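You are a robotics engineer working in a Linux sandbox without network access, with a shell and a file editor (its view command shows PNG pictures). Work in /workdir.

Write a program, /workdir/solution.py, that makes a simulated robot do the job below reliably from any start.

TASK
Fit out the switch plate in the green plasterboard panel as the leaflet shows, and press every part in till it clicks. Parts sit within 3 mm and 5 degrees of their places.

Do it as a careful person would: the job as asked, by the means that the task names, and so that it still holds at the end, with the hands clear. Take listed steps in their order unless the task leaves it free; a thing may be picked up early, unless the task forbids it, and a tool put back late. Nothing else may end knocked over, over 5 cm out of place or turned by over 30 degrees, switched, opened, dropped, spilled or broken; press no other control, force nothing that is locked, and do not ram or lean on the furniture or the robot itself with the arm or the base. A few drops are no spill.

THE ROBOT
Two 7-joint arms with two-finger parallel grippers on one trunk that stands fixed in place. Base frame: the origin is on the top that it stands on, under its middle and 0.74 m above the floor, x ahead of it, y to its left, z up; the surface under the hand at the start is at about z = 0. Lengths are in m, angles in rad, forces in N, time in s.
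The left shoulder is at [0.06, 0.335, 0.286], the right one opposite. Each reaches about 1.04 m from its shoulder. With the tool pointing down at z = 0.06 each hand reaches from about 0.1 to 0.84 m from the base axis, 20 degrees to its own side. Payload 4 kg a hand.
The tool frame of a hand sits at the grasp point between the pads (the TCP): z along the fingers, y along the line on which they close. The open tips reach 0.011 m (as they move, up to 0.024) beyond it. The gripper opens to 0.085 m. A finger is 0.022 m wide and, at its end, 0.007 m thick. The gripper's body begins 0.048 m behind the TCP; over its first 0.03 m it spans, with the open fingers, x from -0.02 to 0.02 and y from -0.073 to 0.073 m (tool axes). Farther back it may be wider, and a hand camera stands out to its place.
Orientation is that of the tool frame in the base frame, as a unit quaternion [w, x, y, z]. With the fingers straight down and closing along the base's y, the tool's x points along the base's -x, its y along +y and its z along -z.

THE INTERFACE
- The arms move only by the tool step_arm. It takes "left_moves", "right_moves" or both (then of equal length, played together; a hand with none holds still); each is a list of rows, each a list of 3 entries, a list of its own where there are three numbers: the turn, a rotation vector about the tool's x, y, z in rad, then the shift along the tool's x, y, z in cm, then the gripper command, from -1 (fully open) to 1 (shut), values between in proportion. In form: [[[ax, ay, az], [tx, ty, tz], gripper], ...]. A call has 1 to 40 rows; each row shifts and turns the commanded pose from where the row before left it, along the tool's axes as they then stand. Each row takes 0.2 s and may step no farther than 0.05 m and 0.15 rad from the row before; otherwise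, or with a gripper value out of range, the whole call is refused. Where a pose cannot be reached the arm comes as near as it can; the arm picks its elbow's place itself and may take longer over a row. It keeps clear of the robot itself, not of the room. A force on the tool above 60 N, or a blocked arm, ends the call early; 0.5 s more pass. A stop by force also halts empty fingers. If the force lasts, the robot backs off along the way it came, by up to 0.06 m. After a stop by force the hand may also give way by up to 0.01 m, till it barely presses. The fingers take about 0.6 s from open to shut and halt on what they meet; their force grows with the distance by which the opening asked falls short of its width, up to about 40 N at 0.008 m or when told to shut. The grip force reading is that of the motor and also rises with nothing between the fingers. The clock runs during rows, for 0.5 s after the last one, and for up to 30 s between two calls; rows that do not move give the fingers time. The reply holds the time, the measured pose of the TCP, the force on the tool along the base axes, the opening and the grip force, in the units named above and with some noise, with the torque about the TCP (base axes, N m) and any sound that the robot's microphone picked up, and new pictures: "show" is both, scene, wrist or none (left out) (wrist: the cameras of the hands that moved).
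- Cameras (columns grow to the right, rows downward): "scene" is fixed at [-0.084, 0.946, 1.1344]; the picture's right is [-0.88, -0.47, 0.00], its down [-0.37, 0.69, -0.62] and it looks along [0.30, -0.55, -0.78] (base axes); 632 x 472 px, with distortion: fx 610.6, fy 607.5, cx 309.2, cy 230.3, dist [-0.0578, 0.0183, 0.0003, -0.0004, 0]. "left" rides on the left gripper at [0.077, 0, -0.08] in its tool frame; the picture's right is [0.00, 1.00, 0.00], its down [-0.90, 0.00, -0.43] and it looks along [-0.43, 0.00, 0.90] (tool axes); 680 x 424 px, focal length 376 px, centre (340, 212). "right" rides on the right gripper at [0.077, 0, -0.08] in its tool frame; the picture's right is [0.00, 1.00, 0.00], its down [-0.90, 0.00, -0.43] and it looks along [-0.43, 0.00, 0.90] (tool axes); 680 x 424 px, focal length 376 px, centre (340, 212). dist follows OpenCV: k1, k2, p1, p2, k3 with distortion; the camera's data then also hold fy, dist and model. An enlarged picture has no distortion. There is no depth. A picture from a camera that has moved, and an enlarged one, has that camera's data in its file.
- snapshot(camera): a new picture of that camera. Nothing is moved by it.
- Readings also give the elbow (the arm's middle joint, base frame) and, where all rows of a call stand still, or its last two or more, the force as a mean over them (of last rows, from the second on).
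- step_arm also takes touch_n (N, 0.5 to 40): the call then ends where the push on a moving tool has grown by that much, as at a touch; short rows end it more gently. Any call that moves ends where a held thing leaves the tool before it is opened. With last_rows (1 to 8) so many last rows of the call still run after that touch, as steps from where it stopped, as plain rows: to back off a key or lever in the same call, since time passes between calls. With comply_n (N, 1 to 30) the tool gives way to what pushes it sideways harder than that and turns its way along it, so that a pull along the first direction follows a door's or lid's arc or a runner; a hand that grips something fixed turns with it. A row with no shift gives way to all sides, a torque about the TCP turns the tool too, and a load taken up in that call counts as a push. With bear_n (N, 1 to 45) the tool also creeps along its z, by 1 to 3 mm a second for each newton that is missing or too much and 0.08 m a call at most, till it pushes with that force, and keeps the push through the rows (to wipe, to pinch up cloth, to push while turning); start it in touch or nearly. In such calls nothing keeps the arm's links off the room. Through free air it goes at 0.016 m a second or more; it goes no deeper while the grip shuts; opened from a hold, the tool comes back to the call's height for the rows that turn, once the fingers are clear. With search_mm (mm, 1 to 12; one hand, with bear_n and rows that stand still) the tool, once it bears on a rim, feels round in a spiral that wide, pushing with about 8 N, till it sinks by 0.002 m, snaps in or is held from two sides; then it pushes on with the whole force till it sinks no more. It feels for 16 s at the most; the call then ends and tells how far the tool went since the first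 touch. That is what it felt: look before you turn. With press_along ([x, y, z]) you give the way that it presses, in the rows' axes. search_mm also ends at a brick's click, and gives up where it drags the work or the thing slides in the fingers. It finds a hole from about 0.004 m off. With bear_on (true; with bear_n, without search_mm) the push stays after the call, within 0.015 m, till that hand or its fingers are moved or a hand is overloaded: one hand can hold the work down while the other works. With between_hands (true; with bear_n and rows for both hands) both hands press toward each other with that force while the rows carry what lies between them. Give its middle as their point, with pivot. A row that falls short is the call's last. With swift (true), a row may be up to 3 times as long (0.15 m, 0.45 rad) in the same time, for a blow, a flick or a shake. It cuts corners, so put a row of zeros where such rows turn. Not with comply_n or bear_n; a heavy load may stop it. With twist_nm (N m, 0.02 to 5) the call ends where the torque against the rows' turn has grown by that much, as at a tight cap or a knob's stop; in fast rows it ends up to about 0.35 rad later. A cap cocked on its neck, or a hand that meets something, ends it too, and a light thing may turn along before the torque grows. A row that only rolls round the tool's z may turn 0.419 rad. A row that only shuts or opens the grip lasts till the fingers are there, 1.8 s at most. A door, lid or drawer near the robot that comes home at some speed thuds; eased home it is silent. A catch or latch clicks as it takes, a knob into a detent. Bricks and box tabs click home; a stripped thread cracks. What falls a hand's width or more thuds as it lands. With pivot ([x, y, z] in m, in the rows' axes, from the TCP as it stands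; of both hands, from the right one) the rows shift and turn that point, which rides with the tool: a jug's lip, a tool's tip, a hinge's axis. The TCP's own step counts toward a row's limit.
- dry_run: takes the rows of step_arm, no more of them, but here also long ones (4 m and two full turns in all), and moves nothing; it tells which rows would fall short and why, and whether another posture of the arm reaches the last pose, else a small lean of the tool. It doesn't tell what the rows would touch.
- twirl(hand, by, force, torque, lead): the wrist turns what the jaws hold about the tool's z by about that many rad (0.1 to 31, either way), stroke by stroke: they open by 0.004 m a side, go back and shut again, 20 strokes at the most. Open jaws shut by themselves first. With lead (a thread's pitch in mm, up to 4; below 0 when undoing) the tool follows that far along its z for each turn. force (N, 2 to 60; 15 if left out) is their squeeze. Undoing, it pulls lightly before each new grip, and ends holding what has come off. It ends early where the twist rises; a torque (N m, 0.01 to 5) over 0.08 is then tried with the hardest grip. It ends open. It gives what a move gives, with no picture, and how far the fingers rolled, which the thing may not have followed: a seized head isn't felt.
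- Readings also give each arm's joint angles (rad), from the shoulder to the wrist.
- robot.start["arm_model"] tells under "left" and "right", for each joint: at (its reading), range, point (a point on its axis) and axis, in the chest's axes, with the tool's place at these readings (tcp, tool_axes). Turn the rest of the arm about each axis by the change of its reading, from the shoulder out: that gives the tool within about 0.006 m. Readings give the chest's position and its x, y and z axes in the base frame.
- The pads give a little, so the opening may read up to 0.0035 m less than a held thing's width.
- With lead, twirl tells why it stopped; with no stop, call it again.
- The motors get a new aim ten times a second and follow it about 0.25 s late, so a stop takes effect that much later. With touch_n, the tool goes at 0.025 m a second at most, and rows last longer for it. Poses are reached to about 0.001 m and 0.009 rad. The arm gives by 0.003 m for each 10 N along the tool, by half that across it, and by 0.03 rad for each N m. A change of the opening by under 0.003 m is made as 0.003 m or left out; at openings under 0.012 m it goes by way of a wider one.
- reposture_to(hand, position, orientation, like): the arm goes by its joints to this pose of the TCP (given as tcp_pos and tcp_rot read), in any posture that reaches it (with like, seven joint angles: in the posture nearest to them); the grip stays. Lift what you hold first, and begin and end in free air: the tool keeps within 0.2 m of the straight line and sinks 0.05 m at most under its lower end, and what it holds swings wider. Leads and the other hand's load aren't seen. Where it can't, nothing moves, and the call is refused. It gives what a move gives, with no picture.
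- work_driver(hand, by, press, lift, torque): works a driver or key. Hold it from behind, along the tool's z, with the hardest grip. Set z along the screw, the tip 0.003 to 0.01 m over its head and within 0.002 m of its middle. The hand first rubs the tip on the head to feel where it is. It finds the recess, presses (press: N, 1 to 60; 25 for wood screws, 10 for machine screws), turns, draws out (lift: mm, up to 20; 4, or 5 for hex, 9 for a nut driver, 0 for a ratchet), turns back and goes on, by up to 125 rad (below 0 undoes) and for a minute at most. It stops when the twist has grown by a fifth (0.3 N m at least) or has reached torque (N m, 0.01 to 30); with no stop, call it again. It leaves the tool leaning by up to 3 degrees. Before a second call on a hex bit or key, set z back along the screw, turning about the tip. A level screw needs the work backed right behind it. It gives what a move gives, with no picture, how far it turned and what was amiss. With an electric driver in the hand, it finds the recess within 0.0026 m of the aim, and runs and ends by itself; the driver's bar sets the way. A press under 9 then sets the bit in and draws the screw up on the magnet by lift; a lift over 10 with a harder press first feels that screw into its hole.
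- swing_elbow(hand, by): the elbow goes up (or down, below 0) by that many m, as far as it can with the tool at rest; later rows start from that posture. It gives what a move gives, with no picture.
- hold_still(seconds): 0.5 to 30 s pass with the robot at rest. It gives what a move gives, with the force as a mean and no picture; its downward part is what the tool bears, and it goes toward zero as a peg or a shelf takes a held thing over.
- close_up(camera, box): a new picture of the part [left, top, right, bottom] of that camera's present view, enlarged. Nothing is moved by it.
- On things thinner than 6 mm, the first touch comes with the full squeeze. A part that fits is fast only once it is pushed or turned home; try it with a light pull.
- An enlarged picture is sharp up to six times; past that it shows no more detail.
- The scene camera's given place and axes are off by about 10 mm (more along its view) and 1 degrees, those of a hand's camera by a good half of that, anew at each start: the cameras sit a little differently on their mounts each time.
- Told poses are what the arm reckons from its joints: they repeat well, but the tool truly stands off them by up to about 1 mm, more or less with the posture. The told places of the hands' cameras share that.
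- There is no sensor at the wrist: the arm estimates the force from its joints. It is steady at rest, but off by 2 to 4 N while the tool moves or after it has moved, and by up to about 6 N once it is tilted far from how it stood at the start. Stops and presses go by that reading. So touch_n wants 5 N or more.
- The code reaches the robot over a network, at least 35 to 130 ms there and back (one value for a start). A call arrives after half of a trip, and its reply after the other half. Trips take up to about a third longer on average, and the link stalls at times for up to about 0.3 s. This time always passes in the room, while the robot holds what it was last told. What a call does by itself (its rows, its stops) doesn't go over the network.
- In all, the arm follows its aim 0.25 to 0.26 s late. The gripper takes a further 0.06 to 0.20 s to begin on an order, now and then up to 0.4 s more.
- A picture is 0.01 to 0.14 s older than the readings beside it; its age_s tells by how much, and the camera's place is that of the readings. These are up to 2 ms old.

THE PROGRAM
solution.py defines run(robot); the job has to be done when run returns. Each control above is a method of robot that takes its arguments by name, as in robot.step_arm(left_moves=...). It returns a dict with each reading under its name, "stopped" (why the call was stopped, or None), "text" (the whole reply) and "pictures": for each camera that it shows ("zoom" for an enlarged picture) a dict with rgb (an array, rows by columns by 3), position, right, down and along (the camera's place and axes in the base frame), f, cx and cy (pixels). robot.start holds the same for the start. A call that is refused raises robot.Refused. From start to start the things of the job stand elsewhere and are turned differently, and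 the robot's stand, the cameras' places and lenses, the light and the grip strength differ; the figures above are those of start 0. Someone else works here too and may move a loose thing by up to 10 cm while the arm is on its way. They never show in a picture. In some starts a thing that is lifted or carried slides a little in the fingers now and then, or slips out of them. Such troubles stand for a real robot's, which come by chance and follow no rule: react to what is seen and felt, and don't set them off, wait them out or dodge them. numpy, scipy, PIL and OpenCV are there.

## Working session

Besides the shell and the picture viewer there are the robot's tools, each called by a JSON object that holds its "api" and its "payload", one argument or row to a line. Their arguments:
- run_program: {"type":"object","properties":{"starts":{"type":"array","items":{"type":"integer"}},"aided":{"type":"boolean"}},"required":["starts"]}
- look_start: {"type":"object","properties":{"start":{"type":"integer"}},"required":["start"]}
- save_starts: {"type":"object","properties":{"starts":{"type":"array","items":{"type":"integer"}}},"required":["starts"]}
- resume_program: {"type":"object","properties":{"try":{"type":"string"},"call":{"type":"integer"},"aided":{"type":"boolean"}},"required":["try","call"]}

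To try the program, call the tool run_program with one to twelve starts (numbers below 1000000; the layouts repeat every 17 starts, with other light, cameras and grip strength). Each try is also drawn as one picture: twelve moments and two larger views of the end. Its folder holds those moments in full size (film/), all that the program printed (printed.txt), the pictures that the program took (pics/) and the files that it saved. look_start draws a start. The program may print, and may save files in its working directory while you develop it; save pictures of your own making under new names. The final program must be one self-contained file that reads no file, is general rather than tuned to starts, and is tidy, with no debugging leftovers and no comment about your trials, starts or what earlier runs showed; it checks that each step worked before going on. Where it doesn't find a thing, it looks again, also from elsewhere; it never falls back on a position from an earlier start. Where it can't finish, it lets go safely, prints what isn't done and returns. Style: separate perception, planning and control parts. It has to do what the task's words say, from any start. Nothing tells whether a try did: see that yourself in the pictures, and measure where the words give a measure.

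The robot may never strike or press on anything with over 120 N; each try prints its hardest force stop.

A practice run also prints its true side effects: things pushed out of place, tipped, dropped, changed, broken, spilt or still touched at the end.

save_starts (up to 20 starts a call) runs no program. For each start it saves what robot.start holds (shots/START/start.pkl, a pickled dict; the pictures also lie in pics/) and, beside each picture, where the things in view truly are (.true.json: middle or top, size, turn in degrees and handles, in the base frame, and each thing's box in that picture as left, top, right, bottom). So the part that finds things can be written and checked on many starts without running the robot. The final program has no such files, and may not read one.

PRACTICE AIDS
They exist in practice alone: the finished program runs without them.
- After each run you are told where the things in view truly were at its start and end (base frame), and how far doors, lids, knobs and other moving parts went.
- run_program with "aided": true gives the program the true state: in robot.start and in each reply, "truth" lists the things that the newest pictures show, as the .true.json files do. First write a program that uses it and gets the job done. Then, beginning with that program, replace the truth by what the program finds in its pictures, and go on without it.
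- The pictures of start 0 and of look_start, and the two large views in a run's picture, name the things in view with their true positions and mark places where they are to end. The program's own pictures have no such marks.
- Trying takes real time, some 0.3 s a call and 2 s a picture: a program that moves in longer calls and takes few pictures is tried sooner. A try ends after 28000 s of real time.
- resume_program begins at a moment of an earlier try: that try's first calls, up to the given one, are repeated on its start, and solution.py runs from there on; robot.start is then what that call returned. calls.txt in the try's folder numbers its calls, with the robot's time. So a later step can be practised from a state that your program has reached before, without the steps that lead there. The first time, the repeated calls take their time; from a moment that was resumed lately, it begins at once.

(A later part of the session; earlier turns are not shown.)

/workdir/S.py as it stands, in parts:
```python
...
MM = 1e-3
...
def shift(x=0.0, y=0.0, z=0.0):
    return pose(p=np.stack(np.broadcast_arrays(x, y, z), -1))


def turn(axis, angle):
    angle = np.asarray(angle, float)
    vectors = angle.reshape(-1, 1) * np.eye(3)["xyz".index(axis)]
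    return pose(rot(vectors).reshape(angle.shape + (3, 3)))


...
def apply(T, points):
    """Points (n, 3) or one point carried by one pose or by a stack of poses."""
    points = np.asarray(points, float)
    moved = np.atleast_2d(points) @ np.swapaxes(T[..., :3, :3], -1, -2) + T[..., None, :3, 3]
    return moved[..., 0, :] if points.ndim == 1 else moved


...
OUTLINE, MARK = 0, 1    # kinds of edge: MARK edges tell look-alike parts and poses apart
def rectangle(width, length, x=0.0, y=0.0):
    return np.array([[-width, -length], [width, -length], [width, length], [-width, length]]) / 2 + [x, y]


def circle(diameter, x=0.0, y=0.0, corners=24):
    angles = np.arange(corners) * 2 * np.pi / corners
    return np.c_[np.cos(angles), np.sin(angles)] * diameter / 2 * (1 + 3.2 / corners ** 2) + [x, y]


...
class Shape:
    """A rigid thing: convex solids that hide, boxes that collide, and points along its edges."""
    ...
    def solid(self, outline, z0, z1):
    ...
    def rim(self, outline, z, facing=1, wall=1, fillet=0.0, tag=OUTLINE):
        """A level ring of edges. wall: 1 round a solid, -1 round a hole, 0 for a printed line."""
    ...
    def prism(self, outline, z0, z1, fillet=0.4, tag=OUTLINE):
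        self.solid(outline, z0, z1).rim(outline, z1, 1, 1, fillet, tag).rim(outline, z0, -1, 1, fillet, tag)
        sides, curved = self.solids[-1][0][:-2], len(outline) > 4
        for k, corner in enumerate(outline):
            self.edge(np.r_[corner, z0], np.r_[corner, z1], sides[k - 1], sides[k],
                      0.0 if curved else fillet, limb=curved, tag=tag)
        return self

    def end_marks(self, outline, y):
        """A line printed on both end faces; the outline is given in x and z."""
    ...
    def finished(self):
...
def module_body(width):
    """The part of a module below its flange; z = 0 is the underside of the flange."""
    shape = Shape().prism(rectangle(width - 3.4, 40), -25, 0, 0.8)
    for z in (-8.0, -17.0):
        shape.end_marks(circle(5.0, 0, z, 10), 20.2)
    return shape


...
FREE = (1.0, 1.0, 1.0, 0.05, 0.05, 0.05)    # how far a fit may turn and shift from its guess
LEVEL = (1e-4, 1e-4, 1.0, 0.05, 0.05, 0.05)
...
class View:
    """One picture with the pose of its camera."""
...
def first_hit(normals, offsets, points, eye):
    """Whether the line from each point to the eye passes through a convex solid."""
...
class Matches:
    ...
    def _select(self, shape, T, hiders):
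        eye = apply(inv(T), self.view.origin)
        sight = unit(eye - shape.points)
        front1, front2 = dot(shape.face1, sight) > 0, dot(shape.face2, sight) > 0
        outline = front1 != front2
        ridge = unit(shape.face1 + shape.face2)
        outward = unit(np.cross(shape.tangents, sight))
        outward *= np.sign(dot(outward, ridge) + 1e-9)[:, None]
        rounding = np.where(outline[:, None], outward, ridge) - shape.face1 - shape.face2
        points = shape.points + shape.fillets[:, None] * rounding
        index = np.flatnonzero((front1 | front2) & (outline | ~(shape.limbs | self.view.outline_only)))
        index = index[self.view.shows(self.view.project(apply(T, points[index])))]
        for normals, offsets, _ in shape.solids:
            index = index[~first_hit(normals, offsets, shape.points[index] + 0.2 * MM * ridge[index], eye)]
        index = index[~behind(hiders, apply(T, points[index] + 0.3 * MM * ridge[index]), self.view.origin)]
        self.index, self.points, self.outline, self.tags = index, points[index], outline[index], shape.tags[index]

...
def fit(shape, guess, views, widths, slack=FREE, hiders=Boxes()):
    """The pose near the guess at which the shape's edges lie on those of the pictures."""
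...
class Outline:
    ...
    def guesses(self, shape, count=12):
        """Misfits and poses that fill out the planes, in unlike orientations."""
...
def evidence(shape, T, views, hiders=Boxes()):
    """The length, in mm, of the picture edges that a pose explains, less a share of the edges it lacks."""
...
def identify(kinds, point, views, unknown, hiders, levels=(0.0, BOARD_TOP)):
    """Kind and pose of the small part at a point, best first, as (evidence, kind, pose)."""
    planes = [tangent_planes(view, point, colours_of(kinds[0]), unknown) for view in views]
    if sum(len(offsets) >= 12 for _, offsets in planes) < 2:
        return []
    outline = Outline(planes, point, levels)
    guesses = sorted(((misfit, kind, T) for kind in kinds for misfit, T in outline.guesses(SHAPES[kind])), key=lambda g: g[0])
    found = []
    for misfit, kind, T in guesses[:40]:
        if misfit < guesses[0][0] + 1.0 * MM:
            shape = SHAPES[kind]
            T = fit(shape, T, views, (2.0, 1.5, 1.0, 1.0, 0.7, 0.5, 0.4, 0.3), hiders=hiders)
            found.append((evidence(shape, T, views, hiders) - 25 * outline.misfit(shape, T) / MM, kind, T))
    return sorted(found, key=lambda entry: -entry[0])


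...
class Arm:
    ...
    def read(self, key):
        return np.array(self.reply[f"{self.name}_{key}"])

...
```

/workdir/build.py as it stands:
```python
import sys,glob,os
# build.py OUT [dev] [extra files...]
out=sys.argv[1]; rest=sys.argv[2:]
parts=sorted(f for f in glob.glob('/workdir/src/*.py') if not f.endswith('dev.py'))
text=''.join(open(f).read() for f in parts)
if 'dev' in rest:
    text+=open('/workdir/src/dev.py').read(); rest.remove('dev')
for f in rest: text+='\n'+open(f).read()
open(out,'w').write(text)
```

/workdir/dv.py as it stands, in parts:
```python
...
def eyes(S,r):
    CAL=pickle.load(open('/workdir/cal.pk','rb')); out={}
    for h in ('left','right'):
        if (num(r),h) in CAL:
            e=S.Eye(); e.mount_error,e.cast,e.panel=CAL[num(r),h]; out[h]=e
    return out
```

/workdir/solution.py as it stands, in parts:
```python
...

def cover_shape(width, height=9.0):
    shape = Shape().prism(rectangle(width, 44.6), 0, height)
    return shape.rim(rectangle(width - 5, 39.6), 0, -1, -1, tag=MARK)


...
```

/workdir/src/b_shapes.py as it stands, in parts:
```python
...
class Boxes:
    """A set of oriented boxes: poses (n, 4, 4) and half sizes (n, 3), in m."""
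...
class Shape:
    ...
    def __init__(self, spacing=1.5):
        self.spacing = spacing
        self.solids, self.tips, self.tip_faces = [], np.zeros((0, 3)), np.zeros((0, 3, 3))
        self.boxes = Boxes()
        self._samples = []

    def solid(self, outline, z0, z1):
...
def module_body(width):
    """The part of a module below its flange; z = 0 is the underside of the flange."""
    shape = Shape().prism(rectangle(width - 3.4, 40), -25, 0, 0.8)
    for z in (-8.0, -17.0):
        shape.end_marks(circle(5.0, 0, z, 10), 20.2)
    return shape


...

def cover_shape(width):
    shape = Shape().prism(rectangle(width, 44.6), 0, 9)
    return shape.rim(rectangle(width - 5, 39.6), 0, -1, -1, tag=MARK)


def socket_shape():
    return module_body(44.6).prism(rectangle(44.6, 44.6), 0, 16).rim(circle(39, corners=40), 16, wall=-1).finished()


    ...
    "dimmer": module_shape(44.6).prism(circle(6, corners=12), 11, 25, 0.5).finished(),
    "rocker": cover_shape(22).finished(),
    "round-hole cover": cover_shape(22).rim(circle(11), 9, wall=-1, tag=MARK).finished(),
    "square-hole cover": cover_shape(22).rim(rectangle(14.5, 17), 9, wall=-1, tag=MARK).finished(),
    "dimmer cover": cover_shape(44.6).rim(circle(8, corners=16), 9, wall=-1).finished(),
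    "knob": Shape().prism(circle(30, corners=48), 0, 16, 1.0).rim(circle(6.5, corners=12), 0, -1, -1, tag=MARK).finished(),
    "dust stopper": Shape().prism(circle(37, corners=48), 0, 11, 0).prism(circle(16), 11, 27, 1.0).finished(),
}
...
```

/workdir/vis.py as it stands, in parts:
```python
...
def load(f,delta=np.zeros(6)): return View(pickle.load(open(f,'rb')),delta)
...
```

View /workdir/v/a.jpg

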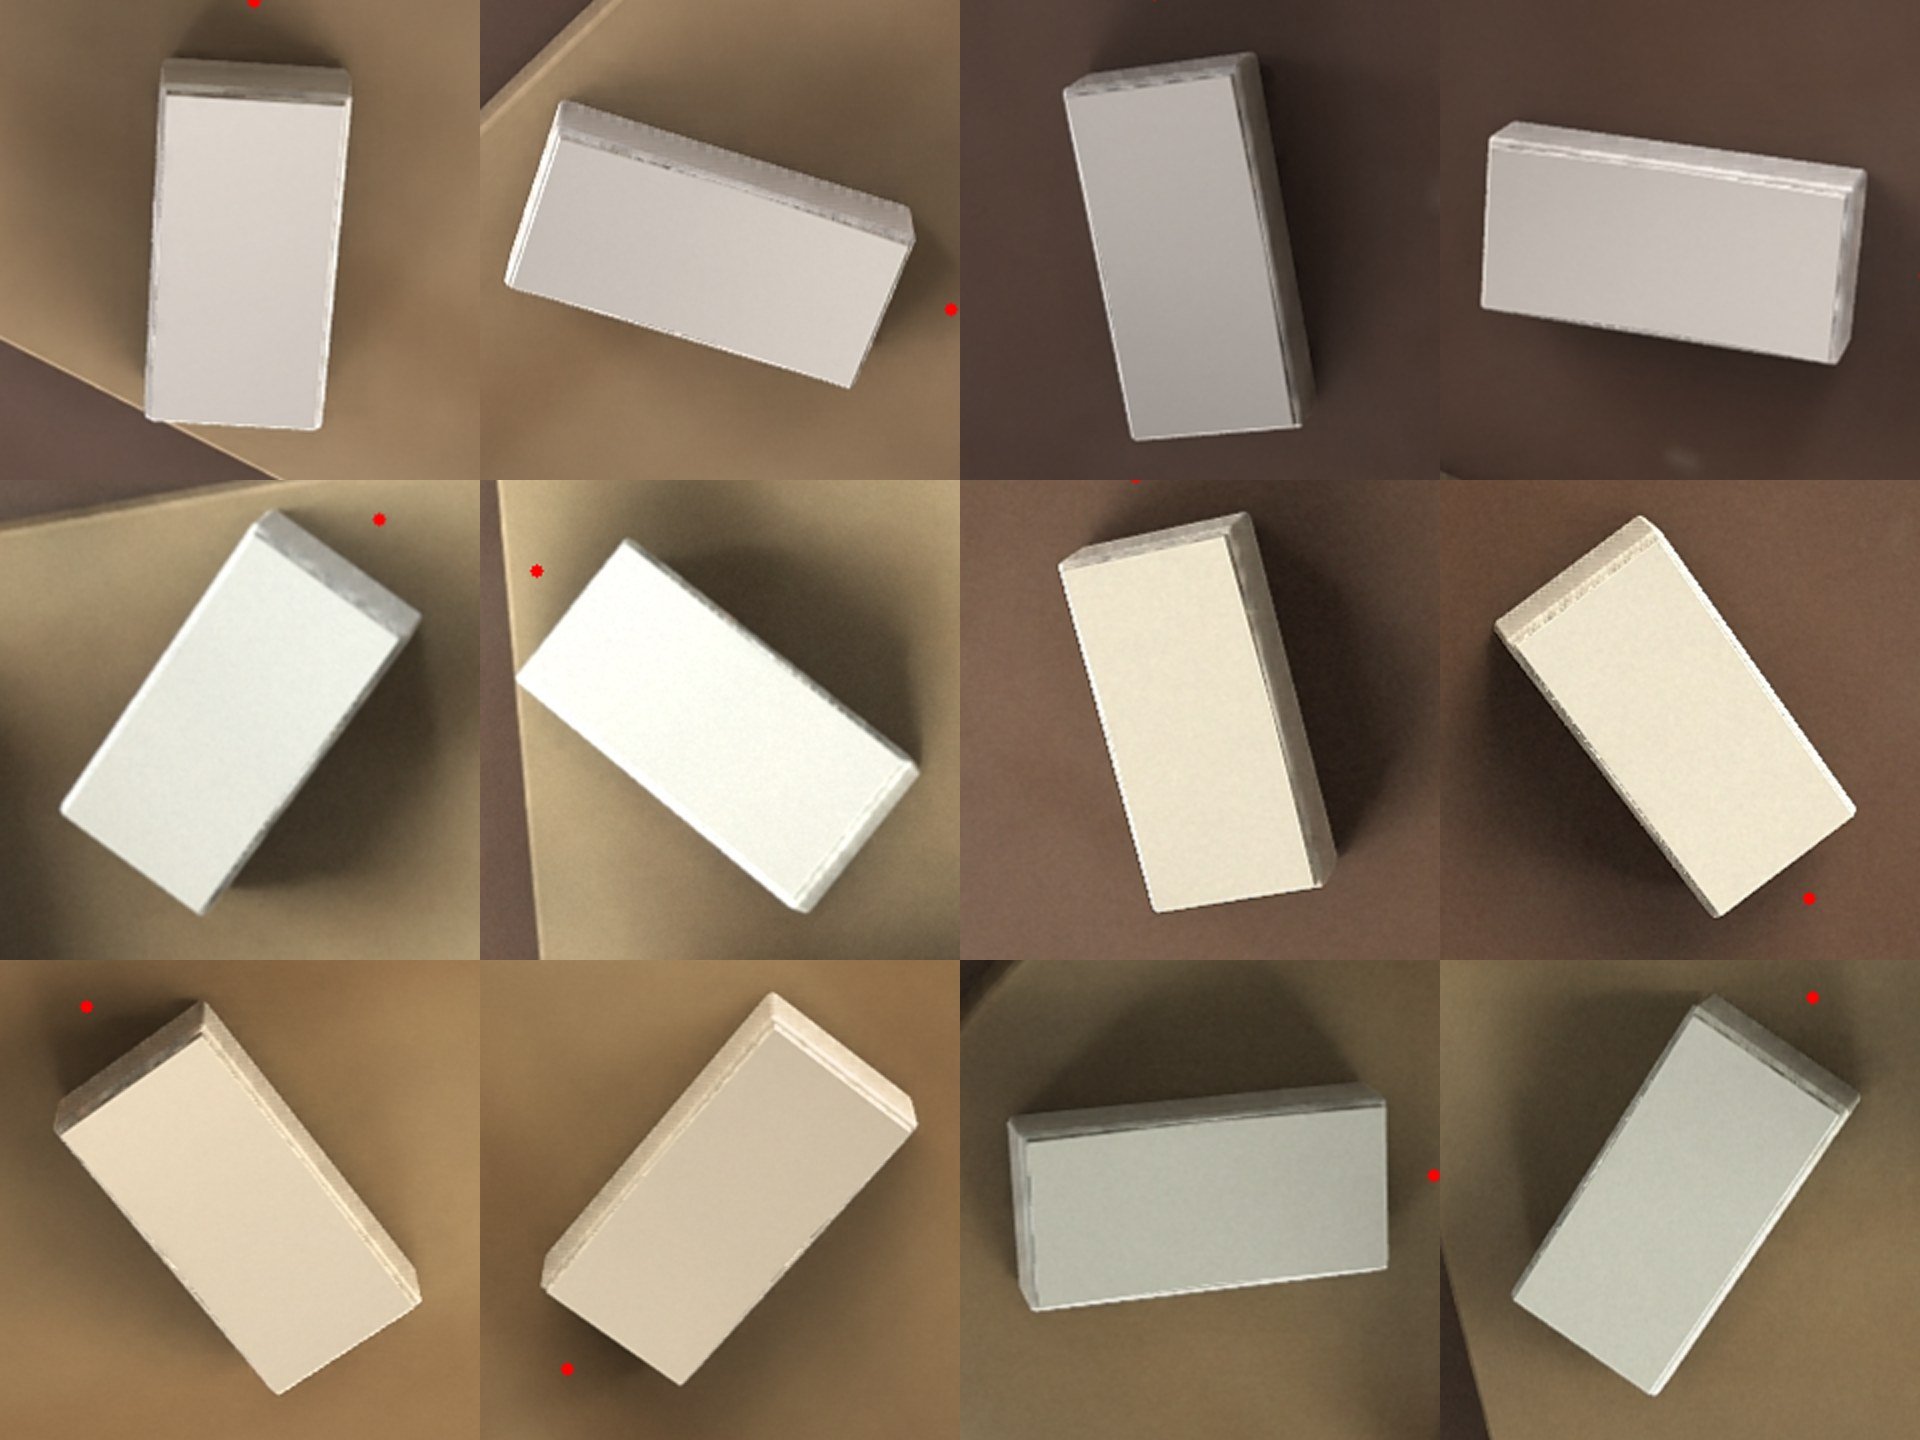

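```bash
cd /workdir && cat > /tmp/t9.py <<'E'
import sys; sys.path.insert(0,'/workdir')
import S; from S import *; from dv import *
from multiprocessing import Pool
R=pickle.load(open('/workdir/parts.pk','rb'))
def cases(kind,n=12,level=True):
    out=[]
    for o in R:
        if o['kind']==kind and (o['q']['tilt']<1 or not level) and len(out)<n:
            r=[g for g in GATHER if num(g)==o['n']][0]; E=eyes(S,r)[o['hand']]; E.cast=o['cast']
            T=o['found'][0][2]
            if level: T=shift(*T[:3,3])@turn('z',np.radians(o['q']['yaw']))
            out.append((T,[View(d,d['opening'],E) for d in map(loadp,o['files'])],o['q']))
    return out
def scan(kind,make,p,steps,level=True):
    C=cases(kind,level=level)
    def f(p):
        s=make(*p); Ts=[fit(s,T,vs,(0.7,0.5,0.4,0.3),LEVEL if level else FREE) for T,vs,q in C]
        return np.mean([evidence(s,T,c[1]) for T,c in zip(Ts,C)]),np.mean([apply(T,s.corners)[:,2].min()/MM-c[2]['foot_top_z'][0]/MM for T,c in zip(Ts,C)])
    best=f(p); b0=best
    for it in range(2):
        for k,st in enumerate(steps):
            for sg in (1,-1):
                while True:
                    q=list(p); q[k]+=sg*st; v=f(q)
                    if v[0]>best[0]+0.05: best,p=v,q
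                    else: break
    return f'{kind} {np.round(p,2)} ev/foot {np.round(b0,2)} -> {np.round(best,2)}'
def job(k):
    if k==0: return scan('rocker',lambda h,w,l,t: Shape().prism(rectangle(22,44.6),0,h).solid(rectangle(w,l),h,t).rim(rectangle(w,l),t).finished(),[8,21,43.6,9.2],[.3,.3,.3,.3])
    if k==1: return scan('round-hole cover',lambda h,w,l,f,d: Shape().prism(rectangle(w,l),0,h,f).rim(circle(d),h,wall=-1,tag=MARK).finished(),[9,22,44.6,.4,11],[.3,.2,.2,.2,.3])
    if k==2: return scan('square-hole cover',lambda h,a,b: Shape().prism(rectangle(22,44.6),0,h).rim(rectangle(a,b),h,wall=-1,tag=MARK).finished(),[9,14.5,17],[.3,.3,.3])
    if k==3: return scan('dimmer cover',lambda h,w,d: Shape().prism(rectangle(w,w),0,h).rim(circle(d,corners=16),h,wall=-1).finished(),[9,44.6,8],[.3,.2,.3])
    if k==4: return scan('knob',lambda d,h,f: Shape().prism(circle(d,corners=48),0,h,f).finished(),[30,16,1.0],[.3,.5,.3])
    if k==5: return scan('dust stopper',lambda d,h,e,t,f: Shape().prism(circle(d,corners=48),0,h,0).prism(circle(e),h,t,f).finished(),[37,11,16,27,1.],[.3,.5,.3,.5,.4])
    if k==6:
        def mk(z,d,x,D):
            s=module_body(44.6).prism(rectangle(44.6,44.6),0,16).rim(circle(D,corners=40),16,wall=-1)
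            s.solids[-1]=Shape().solid(rectangle(44.6,44.6),0,z).solids[0]
            for g in (-1,1): s.rim(circle(d,g*x,0,10),z,wall=0,tag=MARK)
            return s.finished()
        return '\n'.join(scan('socket',mk,[z,5,9.5,39],[.5,.3,.3,.3]) for z in (1.,3.5))
    if k==7:
        def mk(a,b,d):
            s=Shape().prism(rectangle(18.6,40),-25,0,0.8)
            for z in (a,b): s.end_marks(circle(d,0,z,10),20.2)
            return s.prism(rectangle(22,44.6),0,7,.3).prism(rectangle(16,38.6),7,11,.7).prism(rectangle(13.4,16),11,16,.2).finished()
        return scan('data module',mk,[-8,-17,5],[.5,.5,.4],False)
if __name__=='__main__':
    cv2.setNumThreads(1)
    for o in Pool(2).imap(job,range(8)): print(o)
E
export OMP_NUM_THREADS=1 OPENBLAS_NUM_THREADS=1; time python3 /tmp/t9.py
```

```text
rocker [ 8.3 20.1 43.   9.5] ev/foot [120.1    0.81] -> [135.94   0.87]
round-hole cover [ 8.7 22.  44.6  0.4 10.7] ev/foot [163.07  -0.27] -> [163.73  -0.05]
square-hole cover [ 9.  14.5 17.3] ev/foot [187.25  -0.22] -> [187.72  -0.22]
dimmer cover [ 9.  44.6  8. ] ev/foot [161.77  -0.32] -> [161.77  -0.32]
knob [30.3 15.   0.7] ev/foot [47.95 -1.35] -> [49.96 -0.42]
dust stopper [36.7 11.  15.7 27.   2.2] ev/foot [72.71  0.73] -> [82.6   0.84]
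socket [ 1.   5.3  9.5 38.4] ev/foot [267.66   0.16] -> [281.63   0.09]
socket [ 1.   5.3  9.5 38.4] ev/foot [216.59   0.1 ] -> [281.63   0.09]
data module [ -8.  -17.    4.6] ev/foot [191.7    1.84] -> [192.24   1.83]
real	0m32.779s
user	0m51.538s
sys	0m0.360s
```

```bash
cd /workdir && python3 - <<'E'
p='/workdir/src/b_shapes.py'; s=open(p).read()
s=s.replace('''def cover_shape(width):
    shape = Shape().prism(rectangle(width, 44.6), 0, 9)
''','''def cover_shape(width, height=9.0):
    shape = Shape().prism(rectangle(width, 44.6), 0, height)
''')
s=s.replace('''cover_shape(22).finished(),
    "round''','''cover_shape(22, 8.5).solid(rectangle(20.2, 43), 8.5, 9.7).rim(rectangle(20.2, 43), 9.7).finished(),
    "round''')
s=s.replace("circle(11), 9","circle(10.8), 9").replace("rectangle(14.5, 17), 9","rectangle(14.5, 17.2), 9")
s=s.replace("circle(30, corners=48), 0, 16, 1.0","circle(30.2, corners=48), 0, 15.3, 0.7")
s=s.replace("prism(circle(37, corners=48), 0, 11, 0).prism(circle(16), 11, 27, 1.0)","prism(circle(36.8, corners=48), 0, 11, 0).prism(circle(15.8), 11, 27, 2.2)")
s=s.replace('''    return module_body(44.6).prism(rectangle(44.6, 44.6), 0, 16).rim(circle(39, corners=40), 16, wall=-1).finished()
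''','''    shape = module_body(44.6).prism(rectangle(44.6, 44.6), 0, 16).rim(circle(38.4, corners=40), 16, wall=-1)
    shape.well = (19.2 * MM, 16 * MM)
    for x in (-9.5, 9.5):
        shape.rim(circle(5.3, x, corners=10), 1, wall=0, tag=MARK)
    return shape.finished()
''')
s=s.replace("circle(5.0, 0, z, 10)","circle(4.7, 0, z, 10)")
s=s.replace("        self.boxes = Boxes()\n        self._samples","        self.boxes = Boxes()\n        self.well = (0.0, 0.0)      # radius and top of a round recess that can be looked into\n        self._samples")
open(p,'w').write(s)
p='/workdir/src/c1_edges.py'; s=open(p).read()
s=s.replace('''        for normals, offsets, _ in shape.solids:
            index = index[~first_hit(normals, offsets, shape.points[index] + 0.2 * MM * ridge[index], eye)]
''','''        radius, top = shape.well
        exits = shape.points + sight * (top - shape.points[:, 2:]) / np.maximum(sight[:, 2:], 1e-3)
        in_well = np.maximum(np.hypot(*exits.T[:2]), np.hypot(*shape.points.T[:2])) < radius
        for normals, offsets, _ in shape.solids:
            index = index[in_well[index] | ~first_hit(normals, offsets, shape.points[index] + 0.2 * MM * ridge[index], eye)]
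''')
open(p,'w').write(s)
p='/workdir/src/c3_search.py'; s=open(p).read()
s=s.replace("if misfit < guesses[0][0] + 1.0 * MM:","if misfit < guesses[0][0] + 1.0 * MM or len(found) < 12:").replace("25 * outline","15 * outline")
open(p,'w').write(s)
E
python3 build.py S.py dev; export OMP_NUM_THREADS=1 OPENBLAS_NUM_THREADS=1; time python3 /tmp/t6.py
```

```text
159 30 dust stopper -> dust stopper [ -5.9  -0.4 -13.7] tilt 24 132 dyaw 73 ev 62 margin 42 sup 0.82
bad 1 of 198
socket 16 d [ 0.  -0.  -0.4] [0.5 0.7 0.5] dt 0.3 ev [244. 283.] margin [73. 87. 96.] sup [0.78 0.83] t 2.4
switch 32 d [ 0.   0.1 -0.5] [0.6 0.8 0.6] dt 0.8 ev [137. 168.] margin [100. 116. 133.] sup [0.7  0.78] t 0.8
aerial module 16 d [ 0.1 -0.1 -0.4] [0.5 0.7 0.5] dt 0.7 ev [143. 177.] margin [142. 168. 183.] sup [0.68 0.77] t 1.5
data module 16 d [-0.1  0.  -0.3] [0.6 0.8 0.6] dt 0.7 ev [153. 186.] margin [114. 149. 179.] sup [0.74 0.8 ] t 0.9
dimmer 16 d [ 0.1 -0.   0.1] [0.4 0.6 0.5] dt 0.4 ev [137. 167.] margin [16. 30. 41.] sup [0.58 0.66] t 2.5
rocker 28 d [-0.3 -0.1  0.2] [0.7 0.5 0.7] dt 0.8 ev [ 80. 129.] margin [31. 58. 66.] sup [0.72 0.84] t 2.0
round-hole cover 15 d [-0.3 -0.2 -0.9] [0.6 0.6 0.6] dt 0.5 ev [126. 166.] margin [31. 45. 57.] sup [0.79 0.9 ] t 2.0
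square-hole cover 15 d [-0.3 -0.2 -0.7] [0.6 0.5 0.6] dt 0.5 ev [156. 184.] margin [73. 88. 95.] sup [0.84 0.9 ] t 2.0
dimmer cover 15 d [-0.2 -0.3 -0.8] [0.7 0.5 0.8] dt 0.6 ev [115. 163.] margin [0. 0. 0.] sup [0.81 0.92] t 1.3
knob 14 d [-0.2 -0.1 -1. ] [0.8 0.5 0.6] dt 0.7 ev [30. 50.] margin [18. 19. 20.] sup [0.61 0.74] t 1.1
dust stopper 14 d [-0.3 -0.1  0.3] [0.8 0.7 0.9] dt 0.6 ev [51. 86.] margin [30. 50. 62.] sup [0.67 0.82] t 0.5
real	2m42.457s
user	4m57.324s
sys	0m10.361s
```

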